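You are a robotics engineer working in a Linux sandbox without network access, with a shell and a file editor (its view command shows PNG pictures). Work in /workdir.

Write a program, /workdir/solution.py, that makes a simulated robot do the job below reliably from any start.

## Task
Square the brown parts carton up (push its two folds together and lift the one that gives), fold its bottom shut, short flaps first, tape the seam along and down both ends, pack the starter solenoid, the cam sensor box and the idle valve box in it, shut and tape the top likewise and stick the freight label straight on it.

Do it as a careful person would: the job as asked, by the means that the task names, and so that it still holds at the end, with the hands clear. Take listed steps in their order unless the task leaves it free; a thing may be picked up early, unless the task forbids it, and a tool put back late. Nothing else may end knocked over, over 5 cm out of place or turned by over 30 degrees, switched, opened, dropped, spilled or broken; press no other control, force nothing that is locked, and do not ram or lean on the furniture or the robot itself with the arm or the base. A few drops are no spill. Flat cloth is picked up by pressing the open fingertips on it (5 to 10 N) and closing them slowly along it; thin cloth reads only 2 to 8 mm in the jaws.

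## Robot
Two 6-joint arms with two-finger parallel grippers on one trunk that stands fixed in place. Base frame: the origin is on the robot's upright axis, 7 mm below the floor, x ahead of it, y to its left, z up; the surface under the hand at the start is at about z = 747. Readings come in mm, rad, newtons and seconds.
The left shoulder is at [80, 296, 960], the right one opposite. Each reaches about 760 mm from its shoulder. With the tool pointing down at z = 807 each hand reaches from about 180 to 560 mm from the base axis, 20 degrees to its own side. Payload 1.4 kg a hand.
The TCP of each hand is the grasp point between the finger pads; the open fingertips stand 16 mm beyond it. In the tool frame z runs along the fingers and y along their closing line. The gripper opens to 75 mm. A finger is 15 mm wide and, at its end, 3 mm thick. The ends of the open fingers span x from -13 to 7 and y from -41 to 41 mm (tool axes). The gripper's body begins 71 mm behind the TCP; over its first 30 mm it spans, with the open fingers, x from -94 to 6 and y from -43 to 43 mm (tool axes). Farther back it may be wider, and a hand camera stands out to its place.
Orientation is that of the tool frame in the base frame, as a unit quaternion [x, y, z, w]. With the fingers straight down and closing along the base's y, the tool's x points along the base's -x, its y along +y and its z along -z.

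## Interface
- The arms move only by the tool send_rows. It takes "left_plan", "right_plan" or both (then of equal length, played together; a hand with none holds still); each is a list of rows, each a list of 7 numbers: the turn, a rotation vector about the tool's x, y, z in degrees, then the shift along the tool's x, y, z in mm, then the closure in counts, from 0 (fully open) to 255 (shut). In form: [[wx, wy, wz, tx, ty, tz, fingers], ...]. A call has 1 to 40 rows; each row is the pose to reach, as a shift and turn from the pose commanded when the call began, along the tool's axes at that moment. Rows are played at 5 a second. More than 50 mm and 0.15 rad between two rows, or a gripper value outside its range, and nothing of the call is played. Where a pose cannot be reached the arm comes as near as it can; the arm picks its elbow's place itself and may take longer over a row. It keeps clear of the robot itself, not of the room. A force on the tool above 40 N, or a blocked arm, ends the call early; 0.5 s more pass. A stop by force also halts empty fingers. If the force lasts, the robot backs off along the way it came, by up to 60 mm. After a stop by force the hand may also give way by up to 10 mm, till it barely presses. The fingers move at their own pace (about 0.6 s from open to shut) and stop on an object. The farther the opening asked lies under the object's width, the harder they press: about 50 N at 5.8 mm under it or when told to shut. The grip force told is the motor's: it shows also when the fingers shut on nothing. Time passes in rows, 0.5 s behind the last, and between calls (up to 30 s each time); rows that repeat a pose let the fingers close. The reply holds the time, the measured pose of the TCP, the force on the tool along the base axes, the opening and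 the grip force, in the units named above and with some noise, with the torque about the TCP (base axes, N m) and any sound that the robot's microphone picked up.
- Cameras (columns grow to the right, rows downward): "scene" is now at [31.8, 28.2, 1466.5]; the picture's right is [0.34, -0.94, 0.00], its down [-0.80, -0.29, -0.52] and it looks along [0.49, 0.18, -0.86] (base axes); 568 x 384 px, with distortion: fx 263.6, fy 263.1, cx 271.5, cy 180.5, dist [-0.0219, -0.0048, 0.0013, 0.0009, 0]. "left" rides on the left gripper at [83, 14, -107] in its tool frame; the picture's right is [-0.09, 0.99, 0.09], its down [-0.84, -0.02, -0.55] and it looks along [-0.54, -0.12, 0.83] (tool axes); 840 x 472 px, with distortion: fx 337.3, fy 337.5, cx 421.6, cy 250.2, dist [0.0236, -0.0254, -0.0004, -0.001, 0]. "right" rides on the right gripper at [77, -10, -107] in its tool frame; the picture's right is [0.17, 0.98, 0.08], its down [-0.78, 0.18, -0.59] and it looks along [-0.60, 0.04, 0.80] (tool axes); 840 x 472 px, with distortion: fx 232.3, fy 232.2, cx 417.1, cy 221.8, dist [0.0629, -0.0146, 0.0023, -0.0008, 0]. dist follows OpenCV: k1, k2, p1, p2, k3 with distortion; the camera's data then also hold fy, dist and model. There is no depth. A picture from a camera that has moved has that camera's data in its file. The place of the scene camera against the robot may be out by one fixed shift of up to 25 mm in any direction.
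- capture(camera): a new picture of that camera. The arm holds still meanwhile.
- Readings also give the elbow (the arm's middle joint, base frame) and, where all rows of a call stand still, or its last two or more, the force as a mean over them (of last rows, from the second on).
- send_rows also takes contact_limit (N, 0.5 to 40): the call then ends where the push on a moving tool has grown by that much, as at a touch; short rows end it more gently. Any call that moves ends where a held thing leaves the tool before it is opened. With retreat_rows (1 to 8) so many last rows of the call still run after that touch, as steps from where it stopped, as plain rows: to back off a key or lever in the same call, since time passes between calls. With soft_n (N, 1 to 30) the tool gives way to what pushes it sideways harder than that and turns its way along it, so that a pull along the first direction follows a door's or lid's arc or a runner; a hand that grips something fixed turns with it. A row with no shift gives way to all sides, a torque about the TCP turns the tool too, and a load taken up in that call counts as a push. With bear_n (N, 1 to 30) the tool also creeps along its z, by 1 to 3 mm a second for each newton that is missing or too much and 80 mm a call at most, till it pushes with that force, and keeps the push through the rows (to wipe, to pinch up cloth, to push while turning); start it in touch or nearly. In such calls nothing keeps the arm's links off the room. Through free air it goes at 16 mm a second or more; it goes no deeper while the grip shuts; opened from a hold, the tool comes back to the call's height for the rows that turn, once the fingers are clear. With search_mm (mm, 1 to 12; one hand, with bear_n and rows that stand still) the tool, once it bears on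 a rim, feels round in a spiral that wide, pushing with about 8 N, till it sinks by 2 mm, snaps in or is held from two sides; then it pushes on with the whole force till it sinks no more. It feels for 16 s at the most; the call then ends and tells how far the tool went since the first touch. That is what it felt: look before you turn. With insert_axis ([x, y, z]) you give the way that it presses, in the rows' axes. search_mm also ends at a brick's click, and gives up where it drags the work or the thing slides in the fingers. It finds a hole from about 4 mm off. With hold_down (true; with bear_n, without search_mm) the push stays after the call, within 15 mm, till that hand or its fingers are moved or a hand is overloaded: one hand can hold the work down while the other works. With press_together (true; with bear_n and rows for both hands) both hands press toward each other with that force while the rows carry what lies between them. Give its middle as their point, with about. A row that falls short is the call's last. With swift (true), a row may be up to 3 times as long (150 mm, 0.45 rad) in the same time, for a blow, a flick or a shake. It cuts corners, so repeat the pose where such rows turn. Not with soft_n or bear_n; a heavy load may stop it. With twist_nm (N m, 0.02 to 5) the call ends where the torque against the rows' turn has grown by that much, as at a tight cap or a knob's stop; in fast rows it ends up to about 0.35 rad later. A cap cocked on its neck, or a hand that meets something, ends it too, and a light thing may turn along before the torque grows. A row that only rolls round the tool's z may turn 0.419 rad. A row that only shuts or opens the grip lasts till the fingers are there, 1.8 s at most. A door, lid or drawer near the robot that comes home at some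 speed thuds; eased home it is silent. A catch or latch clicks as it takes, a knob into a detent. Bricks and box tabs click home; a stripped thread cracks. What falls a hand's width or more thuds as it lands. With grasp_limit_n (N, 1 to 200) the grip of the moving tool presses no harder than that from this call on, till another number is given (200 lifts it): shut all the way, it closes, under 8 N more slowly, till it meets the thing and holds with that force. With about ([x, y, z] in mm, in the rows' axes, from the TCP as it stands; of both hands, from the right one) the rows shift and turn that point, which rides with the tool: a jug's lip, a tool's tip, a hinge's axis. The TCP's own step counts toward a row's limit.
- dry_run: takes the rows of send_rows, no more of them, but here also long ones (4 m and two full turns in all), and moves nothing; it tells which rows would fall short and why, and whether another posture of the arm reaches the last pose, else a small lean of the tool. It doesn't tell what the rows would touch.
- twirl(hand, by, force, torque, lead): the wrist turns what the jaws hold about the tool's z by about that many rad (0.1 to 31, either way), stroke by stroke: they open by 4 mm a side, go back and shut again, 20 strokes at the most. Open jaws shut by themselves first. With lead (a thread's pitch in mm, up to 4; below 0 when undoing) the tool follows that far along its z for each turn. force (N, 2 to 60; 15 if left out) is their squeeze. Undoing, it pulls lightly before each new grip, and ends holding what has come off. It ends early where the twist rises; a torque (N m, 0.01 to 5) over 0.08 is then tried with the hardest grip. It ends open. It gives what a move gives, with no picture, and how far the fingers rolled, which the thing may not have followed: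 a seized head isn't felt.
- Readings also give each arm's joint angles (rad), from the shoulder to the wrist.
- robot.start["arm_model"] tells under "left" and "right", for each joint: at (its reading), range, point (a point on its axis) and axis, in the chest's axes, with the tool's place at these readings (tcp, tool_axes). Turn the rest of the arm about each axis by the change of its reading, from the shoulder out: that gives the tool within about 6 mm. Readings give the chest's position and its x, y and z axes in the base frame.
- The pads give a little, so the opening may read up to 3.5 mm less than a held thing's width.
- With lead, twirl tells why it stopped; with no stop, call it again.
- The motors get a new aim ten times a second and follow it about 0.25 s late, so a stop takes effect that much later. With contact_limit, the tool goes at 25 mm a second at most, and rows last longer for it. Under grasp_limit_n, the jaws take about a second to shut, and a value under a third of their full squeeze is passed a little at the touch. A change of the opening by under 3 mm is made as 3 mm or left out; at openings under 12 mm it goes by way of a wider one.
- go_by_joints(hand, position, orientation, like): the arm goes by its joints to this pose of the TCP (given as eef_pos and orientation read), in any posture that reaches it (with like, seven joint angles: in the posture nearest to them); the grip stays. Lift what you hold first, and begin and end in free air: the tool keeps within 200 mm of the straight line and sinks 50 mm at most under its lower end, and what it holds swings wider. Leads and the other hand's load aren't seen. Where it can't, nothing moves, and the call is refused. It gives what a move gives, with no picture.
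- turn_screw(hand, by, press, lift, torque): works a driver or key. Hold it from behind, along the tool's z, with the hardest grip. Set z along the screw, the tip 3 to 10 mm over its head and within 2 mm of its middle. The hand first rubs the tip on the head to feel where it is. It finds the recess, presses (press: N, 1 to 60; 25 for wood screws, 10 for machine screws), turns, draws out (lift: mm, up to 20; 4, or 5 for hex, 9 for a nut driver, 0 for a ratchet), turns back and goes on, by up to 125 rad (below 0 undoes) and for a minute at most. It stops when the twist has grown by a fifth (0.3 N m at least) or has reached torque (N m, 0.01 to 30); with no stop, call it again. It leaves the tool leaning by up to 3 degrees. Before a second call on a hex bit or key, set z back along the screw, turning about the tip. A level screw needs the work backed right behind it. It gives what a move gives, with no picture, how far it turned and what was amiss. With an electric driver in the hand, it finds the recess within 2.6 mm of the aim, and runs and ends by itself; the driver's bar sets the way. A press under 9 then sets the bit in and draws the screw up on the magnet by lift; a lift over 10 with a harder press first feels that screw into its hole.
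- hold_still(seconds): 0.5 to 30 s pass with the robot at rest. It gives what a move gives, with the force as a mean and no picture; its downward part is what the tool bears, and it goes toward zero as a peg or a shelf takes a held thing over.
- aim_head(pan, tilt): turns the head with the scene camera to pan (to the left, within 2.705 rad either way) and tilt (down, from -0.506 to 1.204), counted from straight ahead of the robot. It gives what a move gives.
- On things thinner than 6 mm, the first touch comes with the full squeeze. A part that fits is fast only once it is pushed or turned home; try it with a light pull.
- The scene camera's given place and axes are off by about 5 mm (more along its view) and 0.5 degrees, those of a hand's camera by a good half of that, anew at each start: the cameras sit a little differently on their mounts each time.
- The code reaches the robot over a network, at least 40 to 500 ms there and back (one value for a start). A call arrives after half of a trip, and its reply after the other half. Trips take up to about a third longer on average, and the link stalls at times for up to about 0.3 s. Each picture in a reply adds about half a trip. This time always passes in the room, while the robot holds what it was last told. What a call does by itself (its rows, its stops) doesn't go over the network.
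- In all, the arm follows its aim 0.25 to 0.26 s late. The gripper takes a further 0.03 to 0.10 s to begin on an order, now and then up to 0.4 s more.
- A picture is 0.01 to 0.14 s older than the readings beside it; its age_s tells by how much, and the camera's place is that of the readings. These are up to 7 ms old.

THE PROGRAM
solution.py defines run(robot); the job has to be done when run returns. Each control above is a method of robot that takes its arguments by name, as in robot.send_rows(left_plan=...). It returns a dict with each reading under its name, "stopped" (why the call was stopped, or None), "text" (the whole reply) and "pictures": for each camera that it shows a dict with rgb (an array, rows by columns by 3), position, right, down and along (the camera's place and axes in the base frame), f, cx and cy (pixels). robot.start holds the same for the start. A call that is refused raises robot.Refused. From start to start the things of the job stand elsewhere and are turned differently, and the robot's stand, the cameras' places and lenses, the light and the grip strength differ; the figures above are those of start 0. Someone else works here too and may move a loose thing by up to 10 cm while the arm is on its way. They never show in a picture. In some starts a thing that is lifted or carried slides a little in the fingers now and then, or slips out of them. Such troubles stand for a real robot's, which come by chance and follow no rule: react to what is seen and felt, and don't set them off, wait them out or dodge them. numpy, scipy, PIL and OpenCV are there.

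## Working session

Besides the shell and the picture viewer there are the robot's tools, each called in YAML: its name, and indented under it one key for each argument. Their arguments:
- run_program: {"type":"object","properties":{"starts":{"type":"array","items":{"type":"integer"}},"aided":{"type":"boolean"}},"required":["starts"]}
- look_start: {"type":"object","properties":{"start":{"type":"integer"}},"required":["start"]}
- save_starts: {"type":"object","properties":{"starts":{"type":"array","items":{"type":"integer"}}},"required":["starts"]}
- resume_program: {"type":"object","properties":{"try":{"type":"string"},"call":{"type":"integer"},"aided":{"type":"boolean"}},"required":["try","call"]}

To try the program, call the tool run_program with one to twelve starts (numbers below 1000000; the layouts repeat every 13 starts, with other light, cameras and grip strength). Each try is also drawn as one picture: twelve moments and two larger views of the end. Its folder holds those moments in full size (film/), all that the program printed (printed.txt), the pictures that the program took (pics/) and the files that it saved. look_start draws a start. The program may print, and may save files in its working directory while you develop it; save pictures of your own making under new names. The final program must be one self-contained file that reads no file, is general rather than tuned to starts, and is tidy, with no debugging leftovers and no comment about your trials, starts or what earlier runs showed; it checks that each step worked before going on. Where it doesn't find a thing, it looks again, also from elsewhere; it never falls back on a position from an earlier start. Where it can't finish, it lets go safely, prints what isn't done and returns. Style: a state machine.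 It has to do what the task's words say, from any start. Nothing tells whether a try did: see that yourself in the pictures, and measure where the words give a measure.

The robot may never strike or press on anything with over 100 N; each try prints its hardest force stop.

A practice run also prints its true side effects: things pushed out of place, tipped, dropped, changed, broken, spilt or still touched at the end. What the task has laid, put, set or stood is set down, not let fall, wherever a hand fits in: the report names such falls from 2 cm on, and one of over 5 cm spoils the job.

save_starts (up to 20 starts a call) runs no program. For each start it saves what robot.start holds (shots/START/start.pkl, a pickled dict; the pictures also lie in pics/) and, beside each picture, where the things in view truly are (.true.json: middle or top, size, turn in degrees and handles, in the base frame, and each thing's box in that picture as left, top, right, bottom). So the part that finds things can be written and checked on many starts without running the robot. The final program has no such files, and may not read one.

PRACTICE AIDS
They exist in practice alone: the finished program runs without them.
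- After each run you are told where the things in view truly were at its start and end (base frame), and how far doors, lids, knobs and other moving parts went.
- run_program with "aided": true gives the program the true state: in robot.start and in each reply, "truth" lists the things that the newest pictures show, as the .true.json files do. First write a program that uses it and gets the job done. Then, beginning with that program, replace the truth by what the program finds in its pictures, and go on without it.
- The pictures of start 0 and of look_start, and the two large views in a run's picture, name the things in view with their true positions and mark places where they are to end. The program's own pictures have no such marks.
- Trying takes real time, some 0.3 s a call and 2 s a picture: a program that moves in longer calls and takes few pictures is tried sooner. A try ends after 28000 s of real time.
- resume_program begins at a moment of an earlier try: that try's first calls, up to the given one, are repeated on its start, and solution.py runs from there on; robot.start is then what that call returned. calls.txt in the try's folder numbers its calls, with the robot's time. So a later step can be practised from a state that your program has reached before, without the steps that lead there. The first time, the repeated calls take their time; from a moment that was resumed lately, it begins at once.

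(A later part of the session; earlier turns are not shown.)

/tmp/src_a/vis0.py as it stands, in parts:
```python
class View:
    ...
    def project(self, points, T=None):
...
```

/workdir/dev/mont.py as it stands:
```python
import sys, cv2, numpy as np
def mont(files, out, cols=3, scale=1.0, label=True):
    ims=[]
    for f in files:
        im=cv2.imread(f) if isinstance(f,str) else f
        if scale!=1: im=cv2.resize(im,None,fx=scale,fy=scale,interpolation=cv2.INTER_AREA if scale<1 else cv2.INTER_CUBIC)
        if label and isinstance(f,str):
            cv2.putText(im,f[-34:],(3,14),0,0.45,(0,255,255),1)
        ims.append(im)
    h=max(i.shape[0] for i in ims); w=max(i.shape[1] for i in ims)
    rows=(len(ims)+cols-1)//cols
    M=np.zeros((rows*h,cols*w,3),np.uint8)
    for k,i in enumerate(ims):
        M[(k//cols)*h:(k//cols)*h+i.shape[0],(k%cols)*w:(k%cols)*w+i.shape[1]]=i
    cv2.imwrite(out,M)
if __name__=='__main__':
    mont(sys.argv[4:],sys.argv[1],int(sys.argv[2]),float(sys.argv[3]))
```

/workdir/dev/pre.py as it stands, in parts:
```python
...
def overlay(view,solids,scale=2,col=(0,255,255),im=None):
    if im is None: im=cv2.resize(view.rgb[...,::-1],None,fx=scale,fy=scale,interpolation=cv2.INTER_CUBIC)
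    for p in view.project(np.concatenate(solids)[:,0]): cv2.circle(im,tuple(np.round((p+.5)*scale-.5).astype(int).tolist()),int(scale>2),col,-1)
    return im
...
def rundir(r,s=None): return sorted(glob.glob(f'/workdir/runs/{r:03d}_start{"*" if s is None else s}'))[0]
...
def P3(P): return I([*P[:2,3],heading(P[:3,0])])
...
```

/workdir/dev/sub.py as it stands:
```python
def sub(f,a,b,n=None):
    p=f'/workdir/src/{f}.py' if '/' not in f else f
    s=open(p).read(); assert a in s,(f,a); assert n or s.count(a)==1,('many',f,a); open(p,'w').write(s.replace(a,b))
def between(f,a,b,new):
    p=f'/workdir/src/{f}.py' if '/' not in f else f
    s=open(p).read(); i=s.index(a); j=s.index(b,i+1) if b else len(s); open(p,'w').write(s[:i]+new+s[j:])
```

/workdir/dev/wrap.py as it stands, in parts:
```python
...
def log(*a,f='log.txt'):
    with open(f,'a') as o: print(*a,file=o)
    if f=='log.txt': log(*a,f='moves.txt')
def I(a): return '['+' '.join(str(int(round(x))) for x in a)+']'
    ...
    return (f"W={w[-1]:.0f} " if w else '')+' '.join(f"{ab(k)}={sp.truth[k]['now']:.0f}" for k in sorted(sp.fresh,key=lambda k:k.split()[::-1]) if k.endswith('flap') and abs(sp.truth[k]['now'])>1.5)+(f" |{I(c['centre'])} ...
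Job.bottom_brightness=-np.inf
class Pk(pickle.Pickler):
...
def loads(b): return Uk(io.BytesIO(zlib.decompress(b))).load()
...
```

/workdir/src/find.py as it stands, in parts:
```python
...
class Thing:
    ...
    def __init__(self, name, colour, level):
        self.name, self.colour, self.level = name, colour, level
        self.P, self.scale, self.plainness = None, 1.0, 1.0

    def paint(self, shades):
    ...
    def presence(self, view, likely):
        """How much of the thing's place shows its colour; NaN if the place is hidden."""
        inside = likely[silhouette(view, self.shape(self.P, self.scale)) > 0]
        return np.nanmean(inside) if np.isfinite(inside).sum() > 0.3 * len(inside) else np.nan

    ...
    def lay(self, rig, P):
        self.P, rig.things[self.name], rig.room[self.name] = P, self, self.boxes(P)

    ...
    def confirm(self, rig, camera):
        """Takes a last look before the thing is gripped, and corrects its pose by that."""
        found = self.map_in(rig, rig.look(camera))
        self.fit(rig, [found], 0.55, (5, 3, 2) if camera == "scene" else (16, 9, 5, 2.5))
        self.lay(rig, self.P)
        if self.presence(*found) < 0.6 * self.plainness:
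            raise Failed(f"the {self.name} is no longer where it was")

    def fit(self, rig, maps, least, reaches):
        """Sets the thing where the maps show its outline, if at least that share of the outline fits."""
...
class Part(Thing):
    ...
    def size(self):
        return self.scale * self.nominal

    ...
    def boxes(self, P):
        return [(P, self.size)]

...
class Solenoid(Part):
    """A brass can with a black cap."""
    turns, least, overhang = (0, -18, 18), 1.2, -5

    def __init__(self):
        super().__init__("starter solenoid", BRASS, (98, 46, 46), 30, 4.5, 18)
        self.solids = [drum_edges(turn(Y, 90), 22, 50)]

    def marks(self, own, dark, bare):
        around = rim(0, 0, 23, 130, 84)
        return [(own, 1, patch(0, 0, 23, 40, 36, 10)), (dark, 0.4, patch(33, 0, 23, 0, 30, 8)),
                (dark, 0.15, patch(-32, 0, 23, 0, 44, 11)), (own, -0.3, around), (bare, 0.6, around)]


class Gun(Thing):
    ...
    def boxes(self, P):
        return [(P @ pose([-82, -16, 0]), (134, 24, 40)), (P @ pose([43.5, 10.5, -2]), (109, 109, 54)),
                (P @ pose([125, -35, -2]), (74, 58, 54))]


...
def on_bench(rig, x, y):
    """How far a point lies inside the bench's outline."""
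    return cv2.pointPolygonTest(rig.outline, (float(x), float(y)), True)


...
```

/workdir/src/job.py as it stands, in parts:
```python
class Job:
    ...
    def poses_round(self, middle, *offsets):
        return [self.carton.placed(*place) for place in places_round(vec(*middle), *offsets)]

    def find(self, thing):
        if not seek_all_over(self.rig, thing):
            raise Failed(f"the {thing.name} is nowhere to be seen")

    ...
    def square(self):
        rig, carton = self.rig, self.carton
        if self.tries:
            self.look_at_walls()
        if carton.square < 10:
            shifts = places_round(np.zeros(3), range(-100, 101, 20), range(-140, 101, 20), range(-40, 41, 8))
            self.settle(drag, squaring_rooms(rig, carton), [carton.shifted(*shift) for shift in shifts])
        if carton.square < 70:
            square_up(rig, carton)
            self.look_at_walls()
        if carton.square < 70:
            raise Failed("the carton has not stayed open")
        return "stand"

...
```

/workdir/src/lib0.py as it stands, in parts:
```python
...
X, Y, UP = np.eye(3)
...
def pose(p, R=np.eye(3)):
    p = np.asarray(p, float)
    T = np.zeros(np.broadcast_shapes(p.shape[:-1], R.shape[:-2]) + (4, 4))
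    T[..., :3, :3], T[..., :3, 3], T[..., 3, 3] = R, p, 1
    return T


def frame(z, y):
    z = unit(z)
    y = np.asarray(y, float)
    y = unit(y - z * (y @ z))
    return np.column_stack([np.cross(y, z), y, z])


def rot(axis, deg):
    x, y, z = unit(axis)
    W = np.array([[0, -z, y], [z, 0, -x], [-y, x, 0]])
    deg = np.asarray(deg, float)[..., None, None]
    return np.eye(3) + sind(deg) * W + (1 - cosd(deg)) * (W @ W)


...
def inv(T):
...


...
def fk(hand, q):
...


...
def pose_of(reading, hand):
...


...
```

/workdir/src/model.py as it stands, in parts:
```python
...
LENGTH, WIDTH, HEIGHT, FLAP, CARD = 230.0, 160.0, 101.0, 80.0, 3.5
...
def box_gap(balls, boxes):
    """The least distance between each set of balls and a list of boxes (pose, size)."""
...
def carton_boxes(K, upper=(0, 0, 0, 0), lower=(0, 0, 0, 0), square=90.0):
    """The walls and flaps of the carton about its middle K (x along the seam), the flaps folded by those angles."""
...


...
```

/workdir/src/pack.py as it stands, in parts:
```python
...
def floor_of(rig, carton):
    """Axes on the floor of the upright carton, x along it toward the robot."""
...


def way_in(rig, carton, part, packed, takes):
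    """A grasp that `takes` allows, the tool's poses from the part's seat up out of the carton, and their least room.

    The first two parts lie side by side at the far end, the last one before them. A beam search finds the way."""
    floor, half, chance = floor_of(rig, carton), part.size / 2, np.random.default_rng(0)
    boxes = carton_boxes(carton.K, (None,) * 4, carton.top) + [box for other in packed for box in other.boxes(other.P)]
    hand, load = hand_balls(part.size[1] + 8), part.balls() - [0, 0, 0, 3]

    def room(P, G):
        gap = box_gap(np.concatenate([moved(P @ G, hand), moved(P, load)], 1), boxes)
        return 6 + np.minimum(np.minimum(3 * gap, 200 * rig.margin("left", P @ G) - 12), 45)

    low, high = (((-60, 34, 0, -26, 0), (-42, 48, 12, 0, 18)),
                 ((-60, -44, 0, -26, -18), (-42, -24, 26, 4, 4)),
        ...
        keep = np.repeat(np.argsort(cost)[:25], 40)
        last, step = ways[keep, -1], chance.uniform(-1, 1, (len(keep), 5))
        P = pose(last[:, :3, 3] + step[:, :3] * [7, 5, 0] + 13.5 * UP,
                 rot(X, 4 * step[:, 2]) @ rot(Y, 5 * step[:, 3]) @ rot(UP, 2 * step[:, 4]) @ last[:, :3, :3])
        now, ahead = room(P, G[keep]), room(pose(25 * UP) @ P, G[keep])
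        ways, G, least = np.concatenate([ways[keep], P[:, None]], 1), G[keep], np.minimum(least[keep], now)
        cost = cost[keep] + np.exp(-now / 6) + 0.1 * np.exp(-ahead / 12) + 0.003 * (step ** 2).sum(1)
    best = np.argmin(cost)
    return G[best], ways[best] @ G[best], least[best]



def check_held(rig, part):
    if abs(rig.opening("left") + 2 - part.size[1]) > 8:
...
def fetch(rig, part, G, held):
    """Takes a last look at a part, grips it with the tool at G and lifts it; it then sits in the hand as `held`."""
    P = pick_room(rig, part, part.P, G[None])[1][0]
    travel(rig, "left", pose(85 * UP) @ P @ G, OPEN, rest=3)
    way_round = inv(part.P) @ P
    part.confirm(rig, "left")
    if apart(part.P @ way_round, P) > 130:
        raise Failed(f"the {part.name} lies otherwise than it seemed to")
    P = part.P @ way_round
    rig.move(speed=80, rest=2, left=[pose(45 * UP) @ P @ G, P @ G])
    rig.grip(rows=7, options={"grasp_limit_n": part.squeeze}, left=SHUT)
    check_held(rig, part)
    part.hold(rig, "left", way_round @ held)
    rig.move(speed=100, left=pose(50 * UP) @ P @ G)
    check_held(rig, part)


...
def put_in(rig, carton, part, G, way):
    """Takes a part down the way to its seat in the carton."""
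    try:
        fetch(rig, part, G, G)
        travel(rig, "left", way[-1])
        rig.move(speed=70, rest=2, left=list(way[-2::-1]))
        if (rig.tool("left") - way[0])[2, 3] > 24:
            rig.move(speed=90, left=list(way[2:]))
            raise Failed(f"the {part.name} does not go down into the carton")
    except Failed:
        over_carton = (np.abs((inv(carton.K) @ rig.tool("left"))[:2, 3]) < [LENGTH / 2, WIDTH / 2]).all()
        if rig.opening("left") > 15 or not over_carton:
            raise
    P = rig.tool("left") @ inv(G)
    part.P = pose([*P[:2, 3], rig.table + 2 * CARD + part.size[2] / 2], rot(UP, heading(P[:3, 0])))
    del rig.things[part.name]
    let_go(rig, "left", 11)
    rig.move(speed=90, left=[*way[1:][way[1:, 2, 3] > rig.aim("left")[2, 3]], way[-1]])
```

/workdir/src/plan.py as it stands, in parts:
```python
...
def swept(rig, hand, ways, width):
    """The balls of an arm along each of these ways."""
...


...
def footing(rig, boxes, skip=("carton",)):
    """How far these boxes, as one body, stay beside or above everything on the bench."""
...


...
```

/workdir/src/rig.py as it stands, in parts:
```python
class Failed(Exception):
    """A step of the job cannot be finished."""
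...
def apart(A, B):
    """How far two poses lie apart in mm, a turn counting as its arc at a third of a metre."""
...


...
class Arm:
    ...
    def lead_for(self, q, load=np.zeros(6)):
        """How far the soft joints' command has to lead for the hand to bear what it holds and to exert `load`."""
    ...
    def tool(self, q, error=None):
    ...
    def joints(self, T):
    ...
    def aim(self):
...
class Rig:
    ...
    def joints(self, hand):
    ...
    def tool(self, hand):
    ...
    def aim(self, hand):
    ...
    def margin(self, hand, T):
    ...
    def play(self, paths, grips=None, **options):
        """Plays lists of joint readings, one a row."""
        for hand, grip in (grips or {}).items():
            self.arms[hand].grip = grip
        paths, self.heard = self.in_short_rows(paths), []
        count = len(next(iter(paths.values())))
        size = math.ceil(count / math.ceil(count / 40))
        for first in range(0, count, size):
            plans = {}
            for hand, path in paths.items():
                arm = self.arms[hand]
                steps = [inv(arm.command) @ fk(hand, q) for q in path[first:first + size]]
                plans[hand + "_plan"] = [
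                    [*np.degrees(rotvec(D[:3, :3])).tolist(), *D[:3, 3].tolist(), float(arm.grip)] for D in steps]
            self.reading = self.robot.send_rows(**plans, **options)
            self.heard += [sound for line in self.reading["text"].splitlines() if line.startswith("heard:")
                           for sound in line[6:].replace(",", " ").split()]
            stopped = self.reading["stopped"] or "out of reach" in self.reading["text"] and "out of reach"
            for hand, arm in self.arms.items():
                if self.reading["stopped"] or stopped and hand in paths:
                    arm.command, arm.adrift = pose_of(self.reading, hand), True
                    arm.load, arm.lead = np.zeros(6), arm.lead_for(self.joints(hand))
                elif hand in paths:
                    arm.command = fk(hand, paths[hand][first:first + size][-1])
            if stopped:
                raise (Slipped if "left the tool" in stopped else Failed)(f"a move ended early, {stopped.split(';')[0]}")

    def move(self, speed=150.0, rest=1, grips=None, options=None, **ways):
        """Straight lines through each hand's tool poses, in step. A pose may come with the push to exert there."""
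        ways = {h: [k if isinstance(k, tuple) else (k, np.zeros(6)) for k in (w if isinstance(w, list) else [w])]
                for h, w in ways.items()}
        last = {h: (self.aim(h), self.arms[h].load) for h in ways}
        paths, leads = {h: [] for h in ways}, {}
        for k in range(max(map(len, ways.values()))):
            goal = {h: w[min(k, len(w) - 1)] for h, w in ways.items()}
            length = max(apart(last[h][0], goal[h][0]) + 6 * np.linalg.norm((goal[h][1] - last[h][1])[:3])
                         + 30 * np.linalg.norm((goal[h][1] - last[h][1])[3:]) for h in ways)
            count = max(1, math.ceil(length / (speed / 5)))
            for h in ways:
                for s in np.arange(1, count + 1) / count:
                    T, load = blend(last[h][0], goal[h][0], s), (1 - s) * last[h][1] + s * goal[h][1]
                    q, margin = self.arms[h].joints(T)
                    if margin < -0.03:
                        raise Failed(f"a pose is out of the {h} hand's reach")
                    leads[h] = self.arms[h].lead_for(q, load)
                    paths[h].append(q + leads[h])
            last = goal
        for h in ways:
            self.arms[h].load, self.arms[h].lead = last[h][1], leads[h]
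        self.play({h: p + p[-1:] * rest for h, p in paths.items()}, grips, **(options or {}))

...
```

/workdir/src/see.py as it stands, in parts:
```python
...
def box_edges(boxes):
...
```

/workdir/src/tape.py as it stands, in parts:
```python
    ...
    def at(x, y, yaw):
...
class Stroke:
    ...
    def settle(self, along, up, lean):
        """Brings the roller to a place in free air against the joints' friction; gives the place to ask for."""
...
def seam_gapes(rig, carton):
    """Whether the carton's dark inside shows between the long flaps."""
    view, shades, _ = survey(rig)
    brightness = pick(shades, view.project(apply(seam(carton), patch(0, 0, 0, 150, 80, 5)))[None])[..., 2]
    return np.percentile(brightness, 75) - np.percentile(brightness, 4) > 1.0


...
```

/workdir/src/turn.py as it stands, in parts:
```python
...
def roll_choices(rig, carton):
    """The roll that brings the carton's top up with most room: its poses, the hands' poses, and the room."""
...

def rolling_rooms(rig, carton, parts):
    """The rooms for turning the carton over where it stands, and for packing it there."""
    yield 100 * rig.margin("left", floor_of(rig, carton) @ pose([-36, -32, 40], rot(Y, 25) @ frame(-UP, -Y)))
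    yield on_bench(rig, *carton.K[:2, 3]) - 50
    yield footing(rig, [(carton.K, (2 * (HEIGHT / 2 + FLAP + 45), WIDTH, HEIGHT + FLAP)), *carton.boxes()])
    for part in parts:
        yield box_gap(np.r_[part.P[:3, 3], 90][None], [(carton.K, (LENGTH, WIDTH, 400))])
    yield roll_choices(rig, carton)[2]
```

```bash
cd /workdir && sed -i 's/patch(0, 0, 0, 150, 80, 5)/patch(0, 0, 0, 110, 70, 5)/; s/np.percentile(brightness, 4) > 1.0/np.percentile(brightness, 5) > 1.3/' src/tape.py; for d in 081_start0 083_start3 083_start4 084_start41 084_start46 084_start48 084_start49; do echo $d; sed -n '/ pack 0/,/fold_top_short/p' runs/$d/moves.txt | grep -E -B1 "let_go<put_in.*o[0-9.]+$" | grep "put_in<pack" | cut -c19-100; sed -n '/ pack 0/,/fold_top_short/p' runs/$d/log.txt | grep seen | awk '{printf "%s %s %s; ",$8,$9,$10}'; echo; done; cat > /tmp/t.py <<'EOF'
exec(open('/workdir/dev/pre.py').read())
ims=[]
for r,s in ((81,0),(83,3),(83,4),(84,41),(84,46),(84,48),(84,49)):
    L=open(rundir(r,s)+'/log.txt').read().split('\n'); ns=[int(l.split()[1]) for l in L if ' pack 0' in l]
    for n in (ns[1],ns[-1]):
        try: job,rig,v=at(r,s,n)
        except Exception: continue
        c=job.carton; px=v.project(c.K[:3,3][None])[0].astype(int)
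        im=cv2.resize((255*(v.rgb[...,::-1]/255.)**0.6).astype(np.uint8),None,fx=2,fy=2,interpolation=cv2.INTER_CUBIC); im=overlay(v,box_edges([(p.P,p.size) for p in job.packed]),2,im=im) if n==ns[1] else im
        ims.append(im[2*px[1]-130:2*px[1]+110,2*px[0]-90:2*px[0]+120])
mont(ims[::2]+ims[1::2],'/tmp/m.jpg',7)
EOF
python3 /tmp/t.py
```

```text
081_start0
l[454 -135 800] d[0 1 6] r[0 -1 0] F[-1 2 -4] o44.9
l[482 -79 791] d[0 1 5] r[0 -1 0] F[-1 0 0] o41.1
l[361 -48 810] d[-1 4 11] r[0 0 1] F[-1 0 2] o50.3
[0 0 0]; [0 0 0]; [0 0 0]; 
083_start3
l[450 -114 797] d[1 -1 4] r[0 0 0] F[-1 1 -4] o40.3
l[452 -53 793] d[0 -2 2] r[0 0 0] F[-1 0 -1] o45.1
l[328 -81 811] d[3 0 6] r[0 -1 0] F[0 0 0] o55.7
[0 0 0]; [1 0 0]; [-1 0 0]; 
083_start4
l[434 -141 792] d[-2 1 3] r[0 0 0] F[-2 2 -6] o43.5
l[424 -75 791] d[-2 0 2] r[0 0 -1] F[1 -1 1] o47.6
l[305 -102 804] d[-4 -1 0] r[0 0 0] F[1 -2 -1] o58.7
[0 0 0]; [0 2 0]; [0 0 0]; 
084_start41
l[418 -140 793] d[2 -2 6] r[-1 -1 0] F[0 1 -5] o40.9
l[436 -79 793] d[2 0 2] r[-1 0 0] F[0 1 -1] o43.9
l[305 -59 809] d[-2 0 4] r[0 0 0] F[0 -1 1] o54.1
[0 0 0]; [0 0 0]; [-1 1 0]; 
084_start46
l[405 -195 796] d[-2 -3 6] r[-1 0 0] F[-5 5 -3] o47.2
[0 0 0]; [14 2 -6]; [11 12 -6]; 
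084_start48
l[429 -114 795] d[1 -2 5] r[0 -1 0] F[0 0 -4] o40.0
l[403 -52 794] d[-2 -1 4] r[-1 1 0] F[0 -1 2] o47.2
l[321 -69 810] d[-3 -3 2] r[0 -1 -1] F[-2 1 -2] o57.8
[-1 0 0]; [0 0 0]; [0 0 0]; 
084_start49
l[447 -113 793] d[2 -4 7] r[-1 -1 0] F[-1 2 -4] o39.2
l[456 -41 793] d[1 0 5] r[0 0 0] F[0 0 -1] o43.8
l[326 -51 802] d[-1 -5 6] r[-1 0 0] F[1 -2 0] o53.6
[0 0 0]; [0 0 0]; [0 0 0]; 
```

View /tmp/m.jpg

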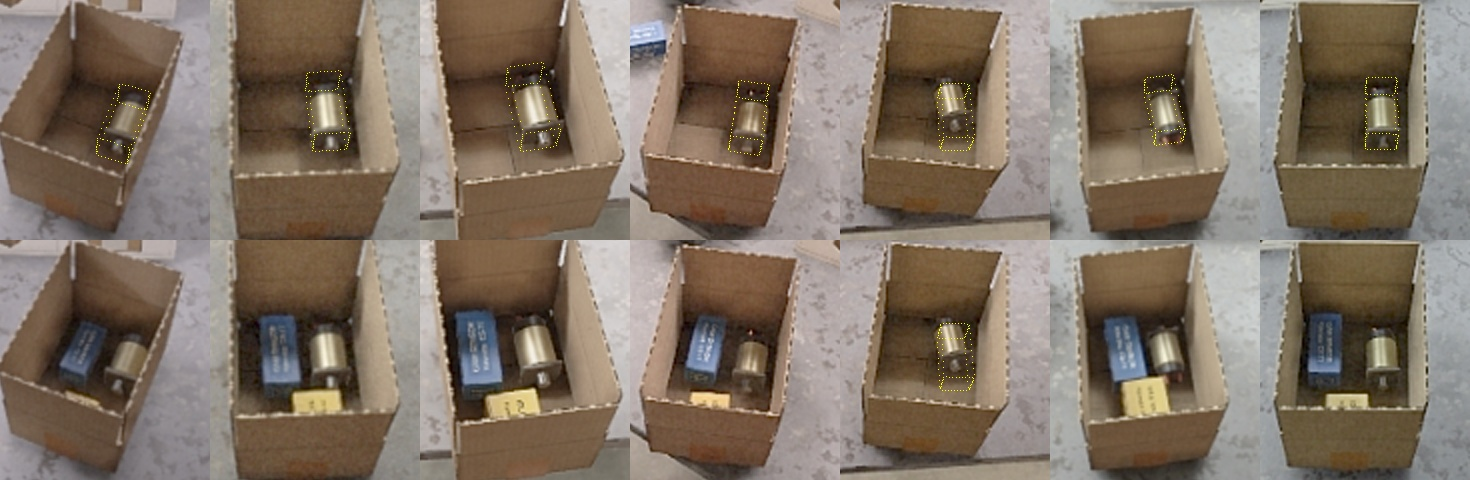

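```bash
cd /workdir && sed -n '/ turn_over 0/,/^== 365/p' runs/084_start46/moves.txt | grep -v -E "travel<park|withdraw|roll_over|drag<|travel<" | cut -c1-150 | tail -24; cat > /tmp/t.py <<'EOF'
exec(open('/workdir/dev/pre.py').read())
for r,s in ((83,3),(83,4),(84,41),(84,46),(84,48)):
    L=open(rundir(r,s)+'/log.txt').read().split('\n'); ns=[int(l.split()[1]) for l in L if ' pack 0' in l]
    for n in ns[:3]:
        job=loads(open(rundir(r,s)+f'/ck_{n}.pkl','rb').read())['job']; rig=job.rig; c=job.carton; part=job.parts[len(job.packed)]
        G,way,room=way_in(rig,c,part,job.packed,lambda G:np.full(len(G),99))
        B=swept(rig,'left',way,part.size[1]+8); g=box_gap(B[:,:,None],carton_boxes(c.K,(None,)*4,c.top)).min(0)
        print(s,n,P3(c.K),round(room),'arm',I(g[3:10]),'hand',round(g[10:].min()),g[10:].argmin(),'m',round(100*rig.margin('left',way).min()))
EOF
python3 /tmp/t.py
```

```text
327  place settle [375 -155 175] 13
327 drag [375 -155 175]
335  seen 0 [377 -151 174] d [2 4 -1] 90 [90 90 90 90] [75] | W=88  |[393 -75 879] y174 t90
335  place settle [375 -155 175] 13
345  seen 0 [371 -151 -9] d [-6 0 -2] 90 [0 0 0 0] [71 28] |  |[377 -72 800] y-8 t90
== 346 pack 0 945 s cpu 77
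346 put_in [1 0 0]
348  confirm starter solenoid [415 299 -88] [425 296 -59] 0.98 0.74 T[422 299 772 122 0]
!! 348 the starter solenoid lies otherwise than it seemed to @ fetch<put_in<pack<step
== 348 pack 1 953 s cpu 78
352  seen 0 [371 -151 -9] d [0 0 0] 90 [0 0 0 0] [69] |  |[377 -72 800] y-8 t90
352 seek_all_over
353  locate starter solenoid [416 300 -102] 0.98 0.74 T[422 299 772 122 0]
353 put_in [1 0 0]
355  confirm starter solenoid [416 300 -102] [416 300 -102] 0.98 0.44 T[422 299 772 122 0]
  356 fetch<put_in l[424 301 783] d[8 2 5] r[1 -2 0] F[2 0 2] o75.0
  357 fetch<put_in l[420 297 782] d[4 -2 3] r[-1 -1 0] F[1 -2 2] o47.5
  358 fetch<put_in l[416 297 827] d[0 -2 -1] r[0 0 0] F[0 0 -5] o47.5
  360 put_in<pack l[405 -195 796] d[-2 -3 6] r[-1 0 0] F[-5 5 -3] o47.2
  361 let_go<put_in l[406 -193 795] d[-1 -2 5] r[-1 0 0] F[1 -1 2] o47.2
  362 let_go<put_in l[407 -192 793] d[-1 0 2] r[0 0 0] F[-1 1 1] o58.5
  363 put_in<pack l[411 -191 976] d[-1 -1 -2] r[0 0 0] F[1 0 0] o58.2
365  seen 0 [385 -149 -15] d [14 2 -6] 90 [0 0 0 0] [70] |  |[401 -72 800] y-14 t90
== 365 pack 0 1001 s cpu 81
3 244 [408 -75 -3] 15 arm [71 63 57 141 117 213 35] hand 3 44 m 37
3 256 [408 -75 -3] 15 arm [71 69 68 135 116 208 28] hand 3 44 m 27
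3 268 [409 -75 -3] 5 arm [78 73 70 146 124 215 29] hand 0 42 m 34
4 265 [391 -110 2] 14 arm [67 60 59 139 115 228 25] hand 3 44 m 28
4 277 [391 -110 2] 6 arm [63 66 74 124 107 218 23] hand 0 10 m 10
4 299 [390 -108 2] 8 arm [77 70 67 147 123 228 32] hand 1 43 m 26
41 251 [385 -93 -17] 15 arm [66 60 54 135 111 209 33] hand 3 44 m 37
41 263 [385 -93 -17] 14 arm [70 69 66 133 114 205 27] hand 3 13 m 22
41 285 [385 -93 -17] 4 arm [71 73 74 131 114 203 28] hand -1 42 m 26
46 346 [371 -151 -9] 15 arm [51 51 56 116 96 231 32] hand 3 44 m 11
46 365 [385 -149 -15] 4 arm [50 55 61 110 92 231 36] hand 1 44 m 5
48 260 [385 -75 -1] 14 arm [75 61 49 150 123 213 33] hand 3 44 m 44
48 272 [384 -75 -1] 19 arm [70 70 73 130 114 194 9] hand 4 13 m 13
48 284 [384 -75 -1] 21 arm [41 42 48 103 86 186 -16] hand 7 12 m 14
```

```bash
cd /workdir && cat > /tmp/e.py <<'EOF'
exec(open('/workdir/dev/sub.py').read())
between('rig','''            stopped = self.reading["stopped"] or''','''    def move(self''','''            self.check_arrival({hand: path[first:first + size][-1] for hand, path in paths.items()})

    def check_arrival(self, goals):
        stopped, short = self.reading["stopped"], False
        for hand, arm in self.arms.items():
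            missed = False
            if hand in goals:
                arm.command = fk(hand, goals[hand])
                if f"{hand} hand out of reach" in self.reading["text"]:
                    arm.adrift, missed = True, apart(self.tool(hand), arm.aim()) > 15
            if stopped or missed:
                arm.command, arm.adrift, short = pose_of(self.reading, hand), True, True
                arm.load, arm.lead = np.zeros(6), arm.lead_for(self.joints(hand))
        if stopped:
            raise (Slipped if "left the tool" in stopped else Failed)(f"a move ended early, {stopped.split(';')[0]}")
        if short:
            raise Failed("a move fell short")

''')
sub('find','turns, least, overhang = (0, -18, 18), 1.2, -5','turns, least, overhang = (0, -18, 18, -36, 36, -54, 54), 1.2, -5')
sub('find','''        self.P, self.scale, self.plainness = None, 1.0, 1.0
''','''        self.P, self.scale, self.plainness, self.seen_close = None, 1.0, 1.0, False
''')
sub('find','''        self.fit(rig, [found], 0.55, (5, 3, 2) if camera == "scene" else (16, 9, 5, 2.5))
        self.lay(rig, self.P)
        if self.presence(*found) < 0.6 * self.plainness:
''','''        self.seen_close = self.fit(rig, [found], 0.55, (5, 3, 2) if camera == "scene" else (16, 9, 5, 2.5))
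        self.lay(rig, self.P)
        if self.presence(*found) < 0.6 * self.plainness:
            self.seen_close = False
''')
sub('pack','''    P = part.P @ way_round
    rig.move''','''    P, part.seen_close = part.P @ way_round, False
    rig.move''')
sub('job','''        if self.tries:
            self.find(part)
''','''        if self.tries and not part.seen_close:
            self.find(part)
        poses = self.poses_round((395, -75, -5), range(-40, 21, 20), range(-60, 41, 20), (-10, 0, 10))
        self.settle(tow, lambda there: packing_rooms(rig, there, self.parts[len(self.packed):]), poses, 5)
''')
sub('pack','for box in other.boxes(other.P)]','for box in other.boxes(floor @ other.P)]')
sub('pack','''    part.P = pose([*P[:2, 3], rig.table + 2 * CARD''','''    part.P = inv(floor_of(rig, carton)) @ pose([*P[:2, 3], rig.table + 2 * CARD''')
sub('pack','''    """Takes a part down the way to its seat in the carton."""''','''    """Takes a part down the way to its seat in the carton; from then on its pose counts from the carton's floor."""''')
sub('pack','''def way_in(''','''def packing_rooms(rig, carton, parts):
    yield 50 * rig.margin("left", floor_of(rig, carton) @ pose([-36, -32, 40], rot(Y, 25) @ frame(-UP, -Y))) - 3
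    yield on_bench(rig, *carton.K[:2, 3]) - 50
    yield footing(rig, carton.boxes()) + 5
    for part in parts:
        yield box_gap(np.r_[part.P[:3, 3], 0][None], [(carton.K, (LENGTH, WIDTH, 400))]) / 8


def way_in(''')
sub('pack','''least[best]



''','''least[best]


''')
between('turn','def rolling_rooms(',None,'''def rolling_rooms(rig, carton, parts):
    """The rooms for turning the carton over where it stands, and for packing it there."""
    yield min(packing_rooms(rig, carton, parts)) + 5
    yield footing(rig, [(carton.K, (2 * (HEIGHT / 2 + FLAP + 45), WIDTH, HEIGHT + FLAP)), *carton.boxes()])
    yield roll_choices(rig, carton)[2]
''')
EOF
python3 /tmp/e.py; sed -i 's/^Job.bottom_brightness=-np.inf/Job.bottom_brightness=-np.inf; Thing.seen_close=False; Arm.adrift=False/' dev/wrap.py; (python3 dev/dry.py 1 2 7 4 6 12 & python3 dev/dry.py 10 8 5 9 11 3; wait) 2>&1 | grep -v "The carton is"
```

```text
Traceback (most recent call last):
  File "/workdir/dev/dry.py", line 41, in <module>
    try: JOB.run()
         ~~~~~~~^^
  File "/workdir/src/job.py", line 283, in run
    if not self.step():
           ~~~~~~~~~^^
  File "/workdir/dev/wrap.py", line 43, in <lambda>
    g=lambda *a,**k:w(f,*a,**k)
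                    ~^^^^^^^^^^
  File "/workdir/dev/wrap.py", line 69, in _
    log('==',SPY.n,job.state,job.tries,round(job.rig.reading['clock']),'s cpu',round(time.process_time())); checkpoint(job); return f(job)
                                                                                                                                    ~^^^^^
  File "/workdir/src/job.py", line 275, in step
    self.state, self.tries, self.before = getattr(self, self.state)(), 0, None
                                          ~~~~~~~~~~~~~~~~~~~~~~~~~^^
  File "/workdir/src/job.py", line 152, in tape_bottom
    self.tape(BOTTOM)
    ~~~~~~~~~^^^^^^^^
  File "/workdir/src/job.py", line 147, in tape
    if seam_gapes(rig, carton):
       ~~~~~~~~~~^^^^^^^^^^^^^
  File "/workdir/src/tape.py", line 265, in seam_gapes
    view, shades, _ = survey(rig)
                      ~~~~~~^^^^^
  File "/workdir/src/find.py", line 212, in survey
    return view, against_bench(view, rig.table, 500, -100, 300), hidden_by_arms(rig, view)
                 ~~~~~~~~~~~~~^^^^^^^^^^^^^^^^^^^^^^^^^^^^^^^^^
  File "/workdir/src/see.py", line 14, in against_bench
    found = tones(view.rgb)
                  ^^^^^^^^
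AttributeError: 'NoneType' object has no attribute 'rgb'
10 tape_bottom 152 413.8 s
Traceback (most recent call last):
  File "/workdir/dev/dry.py", line 41, in <module>
    try: JOB.run()
         ~~~~~~~^^
  File "/workdir/src/job.py", line 283, in run
    if not self.step():
           ~~~~~~~~~^^
  File "/workdir/dev/wrap.py", line 43, in <lambda>
    g=lambda *a,**k:w(f,*a,**k)
                    ~^^^^^^^^^^
  File "/workdir/dev/wrap.py", line 69, in _
    log('==',SPY.n,job.state,job.tries,round(job.rig.reading['clock']),'s cpu',round(time.process_time())); checkpoint(job); return f(job)
                                                                                                                                    ~^^^^^
  File "/workdir/src/job.py", line 275, in step
    self.state, self.tries, self.before = getattr(self, self.state)(), 0, None
                                          ~~~~~~~~~~~~~~~~~~~~~~~~~^^
  File "/workdir/src/job.py", line 152, in tape_bottom
    self.tape(BOTTOM)
    ~~~~~~~~~^^^^^^^^
  File "/workdir/src/job.py", line 147, in tape
    if seam_gapes(rig, carton):
       ~~~~~~~~~~^^^^^^^^^^^^^
  File "/workdir/src/tape.py", line 265, in seam_gapes
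    view, shades, _ = survey(rig)
                      ~~~~~~^^^^^
  File "/workdir/src/find.py", line 212, in survey
    return view, against_bench(view, rig.table, 500, -100, 300), hidden_by_arms(rig, view)
                 ~~~~~~~~~~~~~^^^^^^^^^^^^^^^^^^^^^^^^^^^^^^^^^
  File "/workdir/src/see.py", line 14, in against_bench
    found = tones(view.rgb)
                  ^^^^^^^^
AttributeError: 'NoneType' object has no attribute 'rgb'
1 tape_bottom 152 410.4 s
## near idle valve box left 0 send_rows<f<travel<park<square_up
Traceback (most recent call last):
  File "/workdir/dev/dry.py", line 41, in <module>
    try: JOB.run()
         ~~~~~~~^^
  File "/workdir/src/job.py", line 283, in run
    if not self.step():
           ~~~~~~~~~^^
  File "/workdir/dev/wrap.py", line 43, in <lambda>
    g=lambda *a,**k:w(f,*a,**k)
                    ~^^^^^^^^^^
  File "/workdir/dev/wrap.py", line 69, in _
    log('==',SPY.n,job.state,job.tries,round(job.rig.reading['clock']),'s cpu',round(time.process_time())); checkpoint(job); return f(job)
                                                                                                                                    ~^^^^^
  File "/workdir/src/job.py", line 275, in step
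    self.state, self.tries, self.before = getattr(self, self.state)(), 0, None
                                          ~~~~~~~~~~~~~~~~~~~~~~~~~^^
  File "/workdir/src/job.py", line 152, in tape_bottom
    self.tape(BOTTOM)
    ~~~~~~~~~^^^^^^^^
  File "/workdir/src/job.py", line 147, in tape
    if seam_gapes(rig, carton):
       ~~~~~~~~~~^^^^^^^^^^^^^
  File "/workdir/src/tape.py", line 265, in seam_gapes
    view, shades, _ = survey(rig)
                      ~~~~~~^^^^^
  File "/workdir/src/find.py", line 212, in survey
    return view, against_bench(view, rig.table, 500, -100, 300), hidden_by_arms(rig, view)
                 ~~~~~~~~~~~~~^^^^^^^^^^^^^^^^^^^^^^^^^^^^^^^^^
  File "/workdir/src/see.py", line 14, in against_bench
    found = tones(view.rgb)
                  ^^^^^^^^
AttributeError: 'NoneType' object has no attribute 'rgb'
2 tape_bottom 152 412.0 s
Traceback (most recent call last):
  File "/workdir/dev/dry.py", line 41, in <module>
    try: JOB.run()
         ~~~~~~~^^
  File "/workdir/src/job.py", line 283, in run
    if not self.step():
           ~~~~~~~~~^^
  File "/workdir/dev/wrap.py", line 43, in <lambda>
    g=lambda *a,**k:w(f,*a,**k)
                    ~^^^^^^^^^^
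  File "/workdir/dev/wrap.py", line 69, in _
    log('==',SPY.n,job.state,job.tries,round(job.rig.reading['clock']),'s cpu',round(time.process_time())); checkpoint(job); return f(job)
                                                                                                                                    ~^^^^^
  File "/workdir/src/job.py", line 275, in step
    self.state, self.tries, self.before = getattr(self, self.state)(), 0, None
                                          ~~~~~~~~~~~~~~~~~~~~~~~~~^^
  File "/workdir/src/job.py", line 152, in tape_bottom
    self.tape(BOTTOM)
    ~~~~~~~~~^^^^^^^^
  File "/workdir/src/job.py", line 147, in tape
    if seam_gapes(rig, carton):
       ~~~~~~~~~~^^^^^^^^^^^^^
  File "/workdir/src/tape.py", line 265, in seam_gapes
    view, shades, _ = survey(rig)
                      ~~~~~~^^^^^
  File "/workdir/src/find.py", line 212, in survey
    return view, against_bench(view, rig.table, 500, -100, 300), hidden_by_arms(rig, view)
                 ~~~~~~~~~~~~~^^^^^^^^^^^^^^^^^^^^^^^^^^^^^^^^^
  File "/workdir/src/see.py", line 14, in against_bench
    found = tones(view.rgb)
                  ^^^^^^^^
AttributeError: 'NoneType' object has no attribute 'rgb'
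8 tape_bottom 151 406.8 s
Traceback (most recent call last):
  File "/workdir/dev/dry.py", line 41, in <module>
    try: JOB.run()
         ~~~~~~~^^
  File "/workdir/src/job.py", line 283, in run
    if not self.step():
           ~~~~~~~~~^^
  File "/workdir/dev/wrap.py", line 43, in <lambda>
    g=lambda *a,**k:w(f,*a,**k)
                    ~^^^^^^^^^^
  File "/workdir/dev/wrap.py", line 69, in _
    log('==',SPY.n,job.state,job.tries,round(job.rig.reading['clock']),'s cpu',round(time.process_time())); checkpoint(job); return f(job)
                                                                                                                                    ~^^^^^
  File "/workdir/src/job.py", line 275, in step
    self.state, self.tries, self.before = getattr(self, self.state)(), 0, None
                                          ~~~~~~~~~~~~~~~~~~~~~~~~~^^
  File "/workdir/src/job.py", line 152, in tape_bottom
    self.tape(BOTTOM)
    ~~~~~~~~~^^^^^^^^
  File "/workdir/src/job.py", line 147, in tape
    if seam_gapes(rig, carton):
       ~~~~~~~~~~^^^^^^^^^^^^^
  File "/workdir/src/tape.py", line 265, in seam_gapes
    view, shades, _ = survey(rig)
                      ~~~~~~^^^^^
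  File "/workdir/src/find.py", line 212, in survey
    return view, against_bench(view, rig.table, 500, -100, 300), hidden_by_arms(rig, view)
                 ~~~~~~~~~~~~~^^^^^^^^^^^^^^^^^^^^^^^^^^^^^^^^^
  File "/workdir/src/see.py", line 14, in against_bench
    found = tones(view.rgb)
                  ^^^^^^^^
AttributeError: 'NoneType' object has no attribute 'rgb'
5 tape_bottom 152 411.8 s
Traceback (most recent call last):
  File "/workdir/dev/dry.py", line 41, in <module>
    try: JOB.run()
         ~~~~~~~^^
  File "/workdir/src/job.py", line 283, in run
    if not self.step():
           ~~~~~~~~~^^
  File "/workdir/dev/wrap.py", line 43, in <lambda>
    g=lambda *a,**k:w(f,*a,**k)
                    ~^^^^^^^^^^
  File "/workdir/dev/wrap.py", line 69, in _
    log('==',SPY.n,job.state,job.tries,round(job.rig.reading['clock']),'s cpu',round(time.process_time())); checkpoint(job); return f(job)
                                                                                                                                    ~^^^^^
  File "/workdir/src/job.py", line 275, in step
    self.state, self.tries, self.before = getattr(self, self.state)(), 0, None
                                          ~~~~~~~~~~~~~~~~~~~~~~~~~^^
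  File "/workdir/src/job.py", line 152, in tape_bottom
    self.tape(BOTTOM)
    ~~~~~~~~~^^^^^^^^
  File "/workdir/src/job.py", line 147, in tape
    if seam_gapes(rig, carton):
       ~~~~~~~~~~^^^^^^^^^^^^^
  File "/workdir/src/tape.py", line 265, in seam_gapes
    view, shades, _ = survey(rig)
                      ~~~~~~^^^^^
  File "/workdir/src/find.py", line 212, in survey
    return view, against_bench(view, rig.table, 500, -100, 300), hidden_by_arms(rig, view)
                 ~~~~~~~~~~~~~^^^^^^^^^^^^^^^^^^^^^^^^^^^^^^^^^
  File "/workdir/src/see.py", line 14, in against_bench
    found = tones(view.rgb)
                  ^^^^^^^^
AttributeError: 'NoneType' object has no attribute 'rgb'
7 tape_bottom 152 409.8 s
Traceback (most recent call last):
  File "/workdir/dev/dry.py", line 41, in <module>
    try: JOB.run()
         ~~~~~~~^^
  File "/workdir/src/job.py", line 283, in run
    if not self.step():
           ~~~~~~~~~^^
  File "/workdir/dev/wrap.py", line 43, in <lambda>
    g=lambda *a,**k:w(f,*a,**k)
                    ~^^^^^^^^^^
  File "/workdir/dev/wrap.py", line 69, in _
    log('==',SPY.n,job.state,job.tries,round(job.rig.reading['clock']),'s cpu',round(time.process_time())); checkpoint(job); return f(job)
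                                                                                                                                    ~^^^^^
  File "/workdir/src/job.py", line 275, in step
    self.state, self.tries, self.before = getattr(self, self.state)(), 0, None
                                          ~~~~~~~~~~~~~~~~~~~~~~~~~^^
  File "/workdir/src/job.py", line 152, in tape_bottom
    self.tape(BOTTOM)
    ~~~~~~~~~^^^^^^^^
  File "/workdir/src/job.py", line 147, in tape
    if seam_gapes(rig, carton):
       ~~~~~~~~~~^^^^^^^^^^^^^
  File "/workdir/src/tape.py", line 265, in seam_gapes
    view, shades, _ = survey(rig)
                      ~~~~~~^^^^^
  File "/workdir/src/find.py", line 212, in survey
    return view, against_bench(view, rig.table, 500, -100, 300), hidden_by_arms(rig, view)
                 ~~~~~~~~~~~~~^^^^^^^^^^^^^^^^^^^^^^^^^^^^^^^^^
  File "/workdir/src/see.py", line 14, in against_bench
    found = tones(view.rgb)
                  ^^^^^^^^
AttributeError: 'NoneType' object has no attribute 'rgb'
9 tape_bottom 162 430.4 s
Traceback (most recent call last):
  File "/workdir/dev/dry.py", line 41, in <module>
    try: JOB.run()
         ~~~~~~~^^
  File "/workdir/src/job.py", line 283, in run
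    if not self.step():
           ~~~~~~~~~^^
  File "/workdir/dev/wrap.py", line 43, in <lambda>
    g=lambda *a,**k:w(f,*a,**k)
                    ~^^^^^^^^^^
  File "/workdir/dev/wrap.py", line 69, in _
    log('==',SPY.n,job.state,job.tries,round(job.rig.reading['clock']),'s cpu',round(time.process_time())); checkpoint(job); return f(job)
                                                                                                                                    ~^^^^^
  File "/workdir/src/job.py", line 275, in step
    self.state, self.tries, self.before = getattr(self, self.state)(), 0, None
                                          ~~~~~~~~~~~~~~~~~~~~~~~~~^^
  File "/workdir/src/job.py", line 152, in tape_bottom
    self.tape(BOTTOM)
    ~~~~~~~~~^^^^^^^^
  File "/workdir/src/job.py", line 147, in tape
    if seam_gapes(rig, carton):
       ~~~~~~~~~~^^^^^^^^^^^^^
  File "/workdir/src/tape.py", line 265, in seam_gapes
    view, shades, _ = survey(rig)
                      ~~~~~~^^^^^
  File "/workdir/src/find.py", line 212, in survey
    return view, against_bench(view, rig.table, 500, -100, 300), hidden_by_arms(rig, view)
                 ~~~~~~~~~~~~~^^^^^^^^^^^^^^^^^^^^^^^^^^^^^^^^^
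  File "/workdir/src/see.py", line 14, in against_bench
    found = tones(view.rgb)
                  ^^^^^^^^
AttributeError: 'NoneType' object has no attribute 'rgb'
4 tape_bottom 152 413.4 s
Traceback (most recent call last):
  File "/workdir/dev/dry.py", line 41, in <module>
    try: JOB.run()
         ~~~~~~~^^
  File "/workdir/src/job.py", line 283, in run
    if not self.step():
           ~~~~~~~~~^^
  File "/workdir/dev/wrap.py", line 43, in <lambda>
    g=lambda *a,**k:w(f,*a,**k)
                    ~^^^^^^^^^^
  File "/workdir/dev/wrap.py", line 69, in _
    log('==',SPY.n,job.state,job.tries,round(job.rig.reading['clock']),'s cpu',round(time.process_time())); checkpoint(job); return f(job)
                                                                                                                                    ~^^^^^
  File "/workdir/src/job.py", line 275, in step
    self.state, self.tries, self.before = getattr(self, self.state)(), 0, None
                                          ~~~~~~~~~~~~~~~~~~~~~~~~~^^
  File "/workdir/src/job.py", line 152, in tape_bottom
    self.tape(BOTTOM)
    ~~~~~~~~~^^^^^^^^
  File "/workdir/src/job.py", line 147, in tape
    if seam_gapes(rig, carton):
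       ~~~~~~~~~~^^^^^^^^^^^^^
  File "/workdir/src/tape.py", line 265, in seam_gapes
    view, shades, _ = survey(rig)
                      ~~~~~~^^^^^
  File "/workdir/src/find.py", line 212, in survey
    return view, against_bench(view, rig.table, 500, -100, 300), hidden_by_arms(rig, view)
                 ~~~~~~~~~~~~~^^^^^^^^^^^^^^^^^^^^^^^^^^^^^^^^^
  File "/workdir/src/see.py", line 14, in against_bench
    found = tones(view.rgb)
                  ^^^^^^^^
AttributeError: 'NoneType' object has no attribute 'rgb'
11 tape_bottom 152 411.0 s
Traceback (most recent call last):
  File "/workdir/dev/dry.py", line 41, in <module>
    try: JOB.run()
         ~~~~~~~^^
  File "/workdir/src/job.py", line 283, in run
    if not self.step():
           ~~~~~~~~~^^
  File "/workdir/dev/wrap.py", line 43, in <lambda>
    g=lambda *a,**k:w(f,*a,**k)
                    ~^^^^^^^^^^
  File "/workdir/dev/wrap.py", line 69, in _
    log('==',SPY.n,job.state,job.tries,round(job.rig.reading['clock']),'s cpu',round(time.process_time())); checkpoint(job); return f(job)
                                                                                                                                    ~^^^^^
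  File "/workdir/src/job.py", line 275, in step
    self.state, self.tries, self.before = getattr(self, self.state)(), 0, None
                                          ~~~~~~~~~~~~~~~~~~~~~~~~~^^
  File "/workdir/src/job.py", line 152, in tape_bottom
    self.tape(BOTTOM)
    ~~~~~~~~~^^^^^^^^
  File "/workdir/src/job.py", line 147, in tape
    if seam_gapes(rig, carton):
       ~~~~~~~~~~^^^^^^^^^^^^^
  File "/workdir/src/tape.py", line 265, in seam_gapes
    view, shades, _ = survey(rig)
                      ~~~~~~^^^^^
  File "/workdir/src/find.py", line 212, in survey
    return view, against_bench(view, rig.table, 500, -100, 300), hidden_by_arms(rig, view)
                 ~~~~~~~~~~~~~^^^^^^^^^^^^^^^^^^^^^^^^^^^^^^^^^
  File "/workdir/src/see.py", line 14, in against_bench
    found = tones(view.rgb)
                  ^^^^^^^^
AttributeError: 'NoneType' object has no attribute 'rgb'
6 tape_bottom 152 412.2 s
Traceback (most recent call last):
  File "/workdir/dev/dry.py", line 41, in <module>
    try: JOB.run()
         ~~~~~~~^^
  File "/workdir/src/job.py", line 283, in run
    if not self.step():
           ~~~~~~~~~^^
  File "/workdir/dev/wrap.py", line 43, in <lambda>
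    g=lambda *a,**k:w(f,*a,**k)
                    ~^^^^^^^^^^
  File "/workdir/dev/wrap.py", line 69, in _
    log('==',SPY.n,job.state,job.tries,round(job.rig.reading['clock']),'s cpu',round(time.process_time())); checkpoint(job); return f(job)
                                                                                                                                    ~^^^^^
  File "/workdir/src/job.py", line 275, in step
    self.state, self.tries, self.before = getattr(self, self.state)(), 0, None
                                          ~~~~~~~~~~~~~~~~~~~~~~~~~^^
  File "/workdir/src/job.py", line 152, in tape_bottom
    self.tape(BOTTOM)
    ~~~~~~~~~^^^^^^^^
  File "/workdir/src/job.py", line 147, in tape
    if seam_gapes(rig, carton):
       ~~~~~~~~~~^^^^^^^^^^^^^
  File "/workdir/src/tape.py", line 265, in seam_gapes
    view, shades, _ = survey(rig)
                      ~~~~~~^^^^^
  File "/workdir/src/find.py", line 212, in survey
    return view, against_bench(view, rig.table, 500, -100, 300), hidden_by_arms(rig, view)
                 ~~~~~~~~~~~~~^^^^^^^^^^^^^^^^^^^^^^^^^^^^^^^^^
  File "/workdir/src/see.py", line 14, in against_bench
    found = tones(view.rgb)
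                  ^^^^^^^^
AttributeError: 'NoneType' object has no attribute 'rgb'
12 tape_bottom 162 428.6 s
Traceback (most recent call last):
  File "/workdir/dev/dry.py", line 41, in <module>
    try: JOB.run()
         ~~~~~~~^^
  File "/workdir/src/job.py", line 283, in run
    if not self.step():
           ~~~~~~~~~^^
  File "/workdir/dev/wrap.py", line 43, in <lambda>
    g=lambda *a,**k:w(f,*a,**k)
                    ~^^^^^^^^^^
  File "/workdir/dev/wrap.py", line 69, in _
    log('==',SPY.n,job.state,job.tries,round(job.rig.reading['clock']),'s cpu',round(time.process_time())); checkpoint(job); return f(job)
                                                                                                                                    ~^^^^^
  File "/workdir/src/job.py", line 275, in step
    self.state, self.tries, self.before = getattr(self, self.state)(), 0, None
                                          ~~~~~~~~~~~~~~~~~~~~~~~~~^^
  File "/workdir/src/job.py", line 152, in tape_bottom
    self.tape(BOTTOM)
    ~~~~~~~~~^^^^^^^^
  File "/workdir/src/job.py", line 147, in tape
    if seam_gapes(rig, carton):
       ~~~~~~~~~~^^^^^^^^^^^^^
  File "/workdir/src/tape.py", line 265, in seam_gapes
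    view, shades, _ = survey(rig)
                      ~~~~~~^^^^^
  File "/workdir/src/find.py", line 212, in survey
    return view, against_bench(view, rig.table, 500, -100, 300), hidden_by_arms(rig, view)
                 ~~~~~~~~~~~~~^^^^^^^^^^^^^^^^^^^^^^^^^^^^^^^^^
  File "/workdir/src/see.py", line 14, in against_bench
    found = tones(view.rgb)
                  ^^^^^^^^
AttributeError: 'NoneType' object has no attribute 'rgb'
3 tape_bottom 152 410.4 s
```

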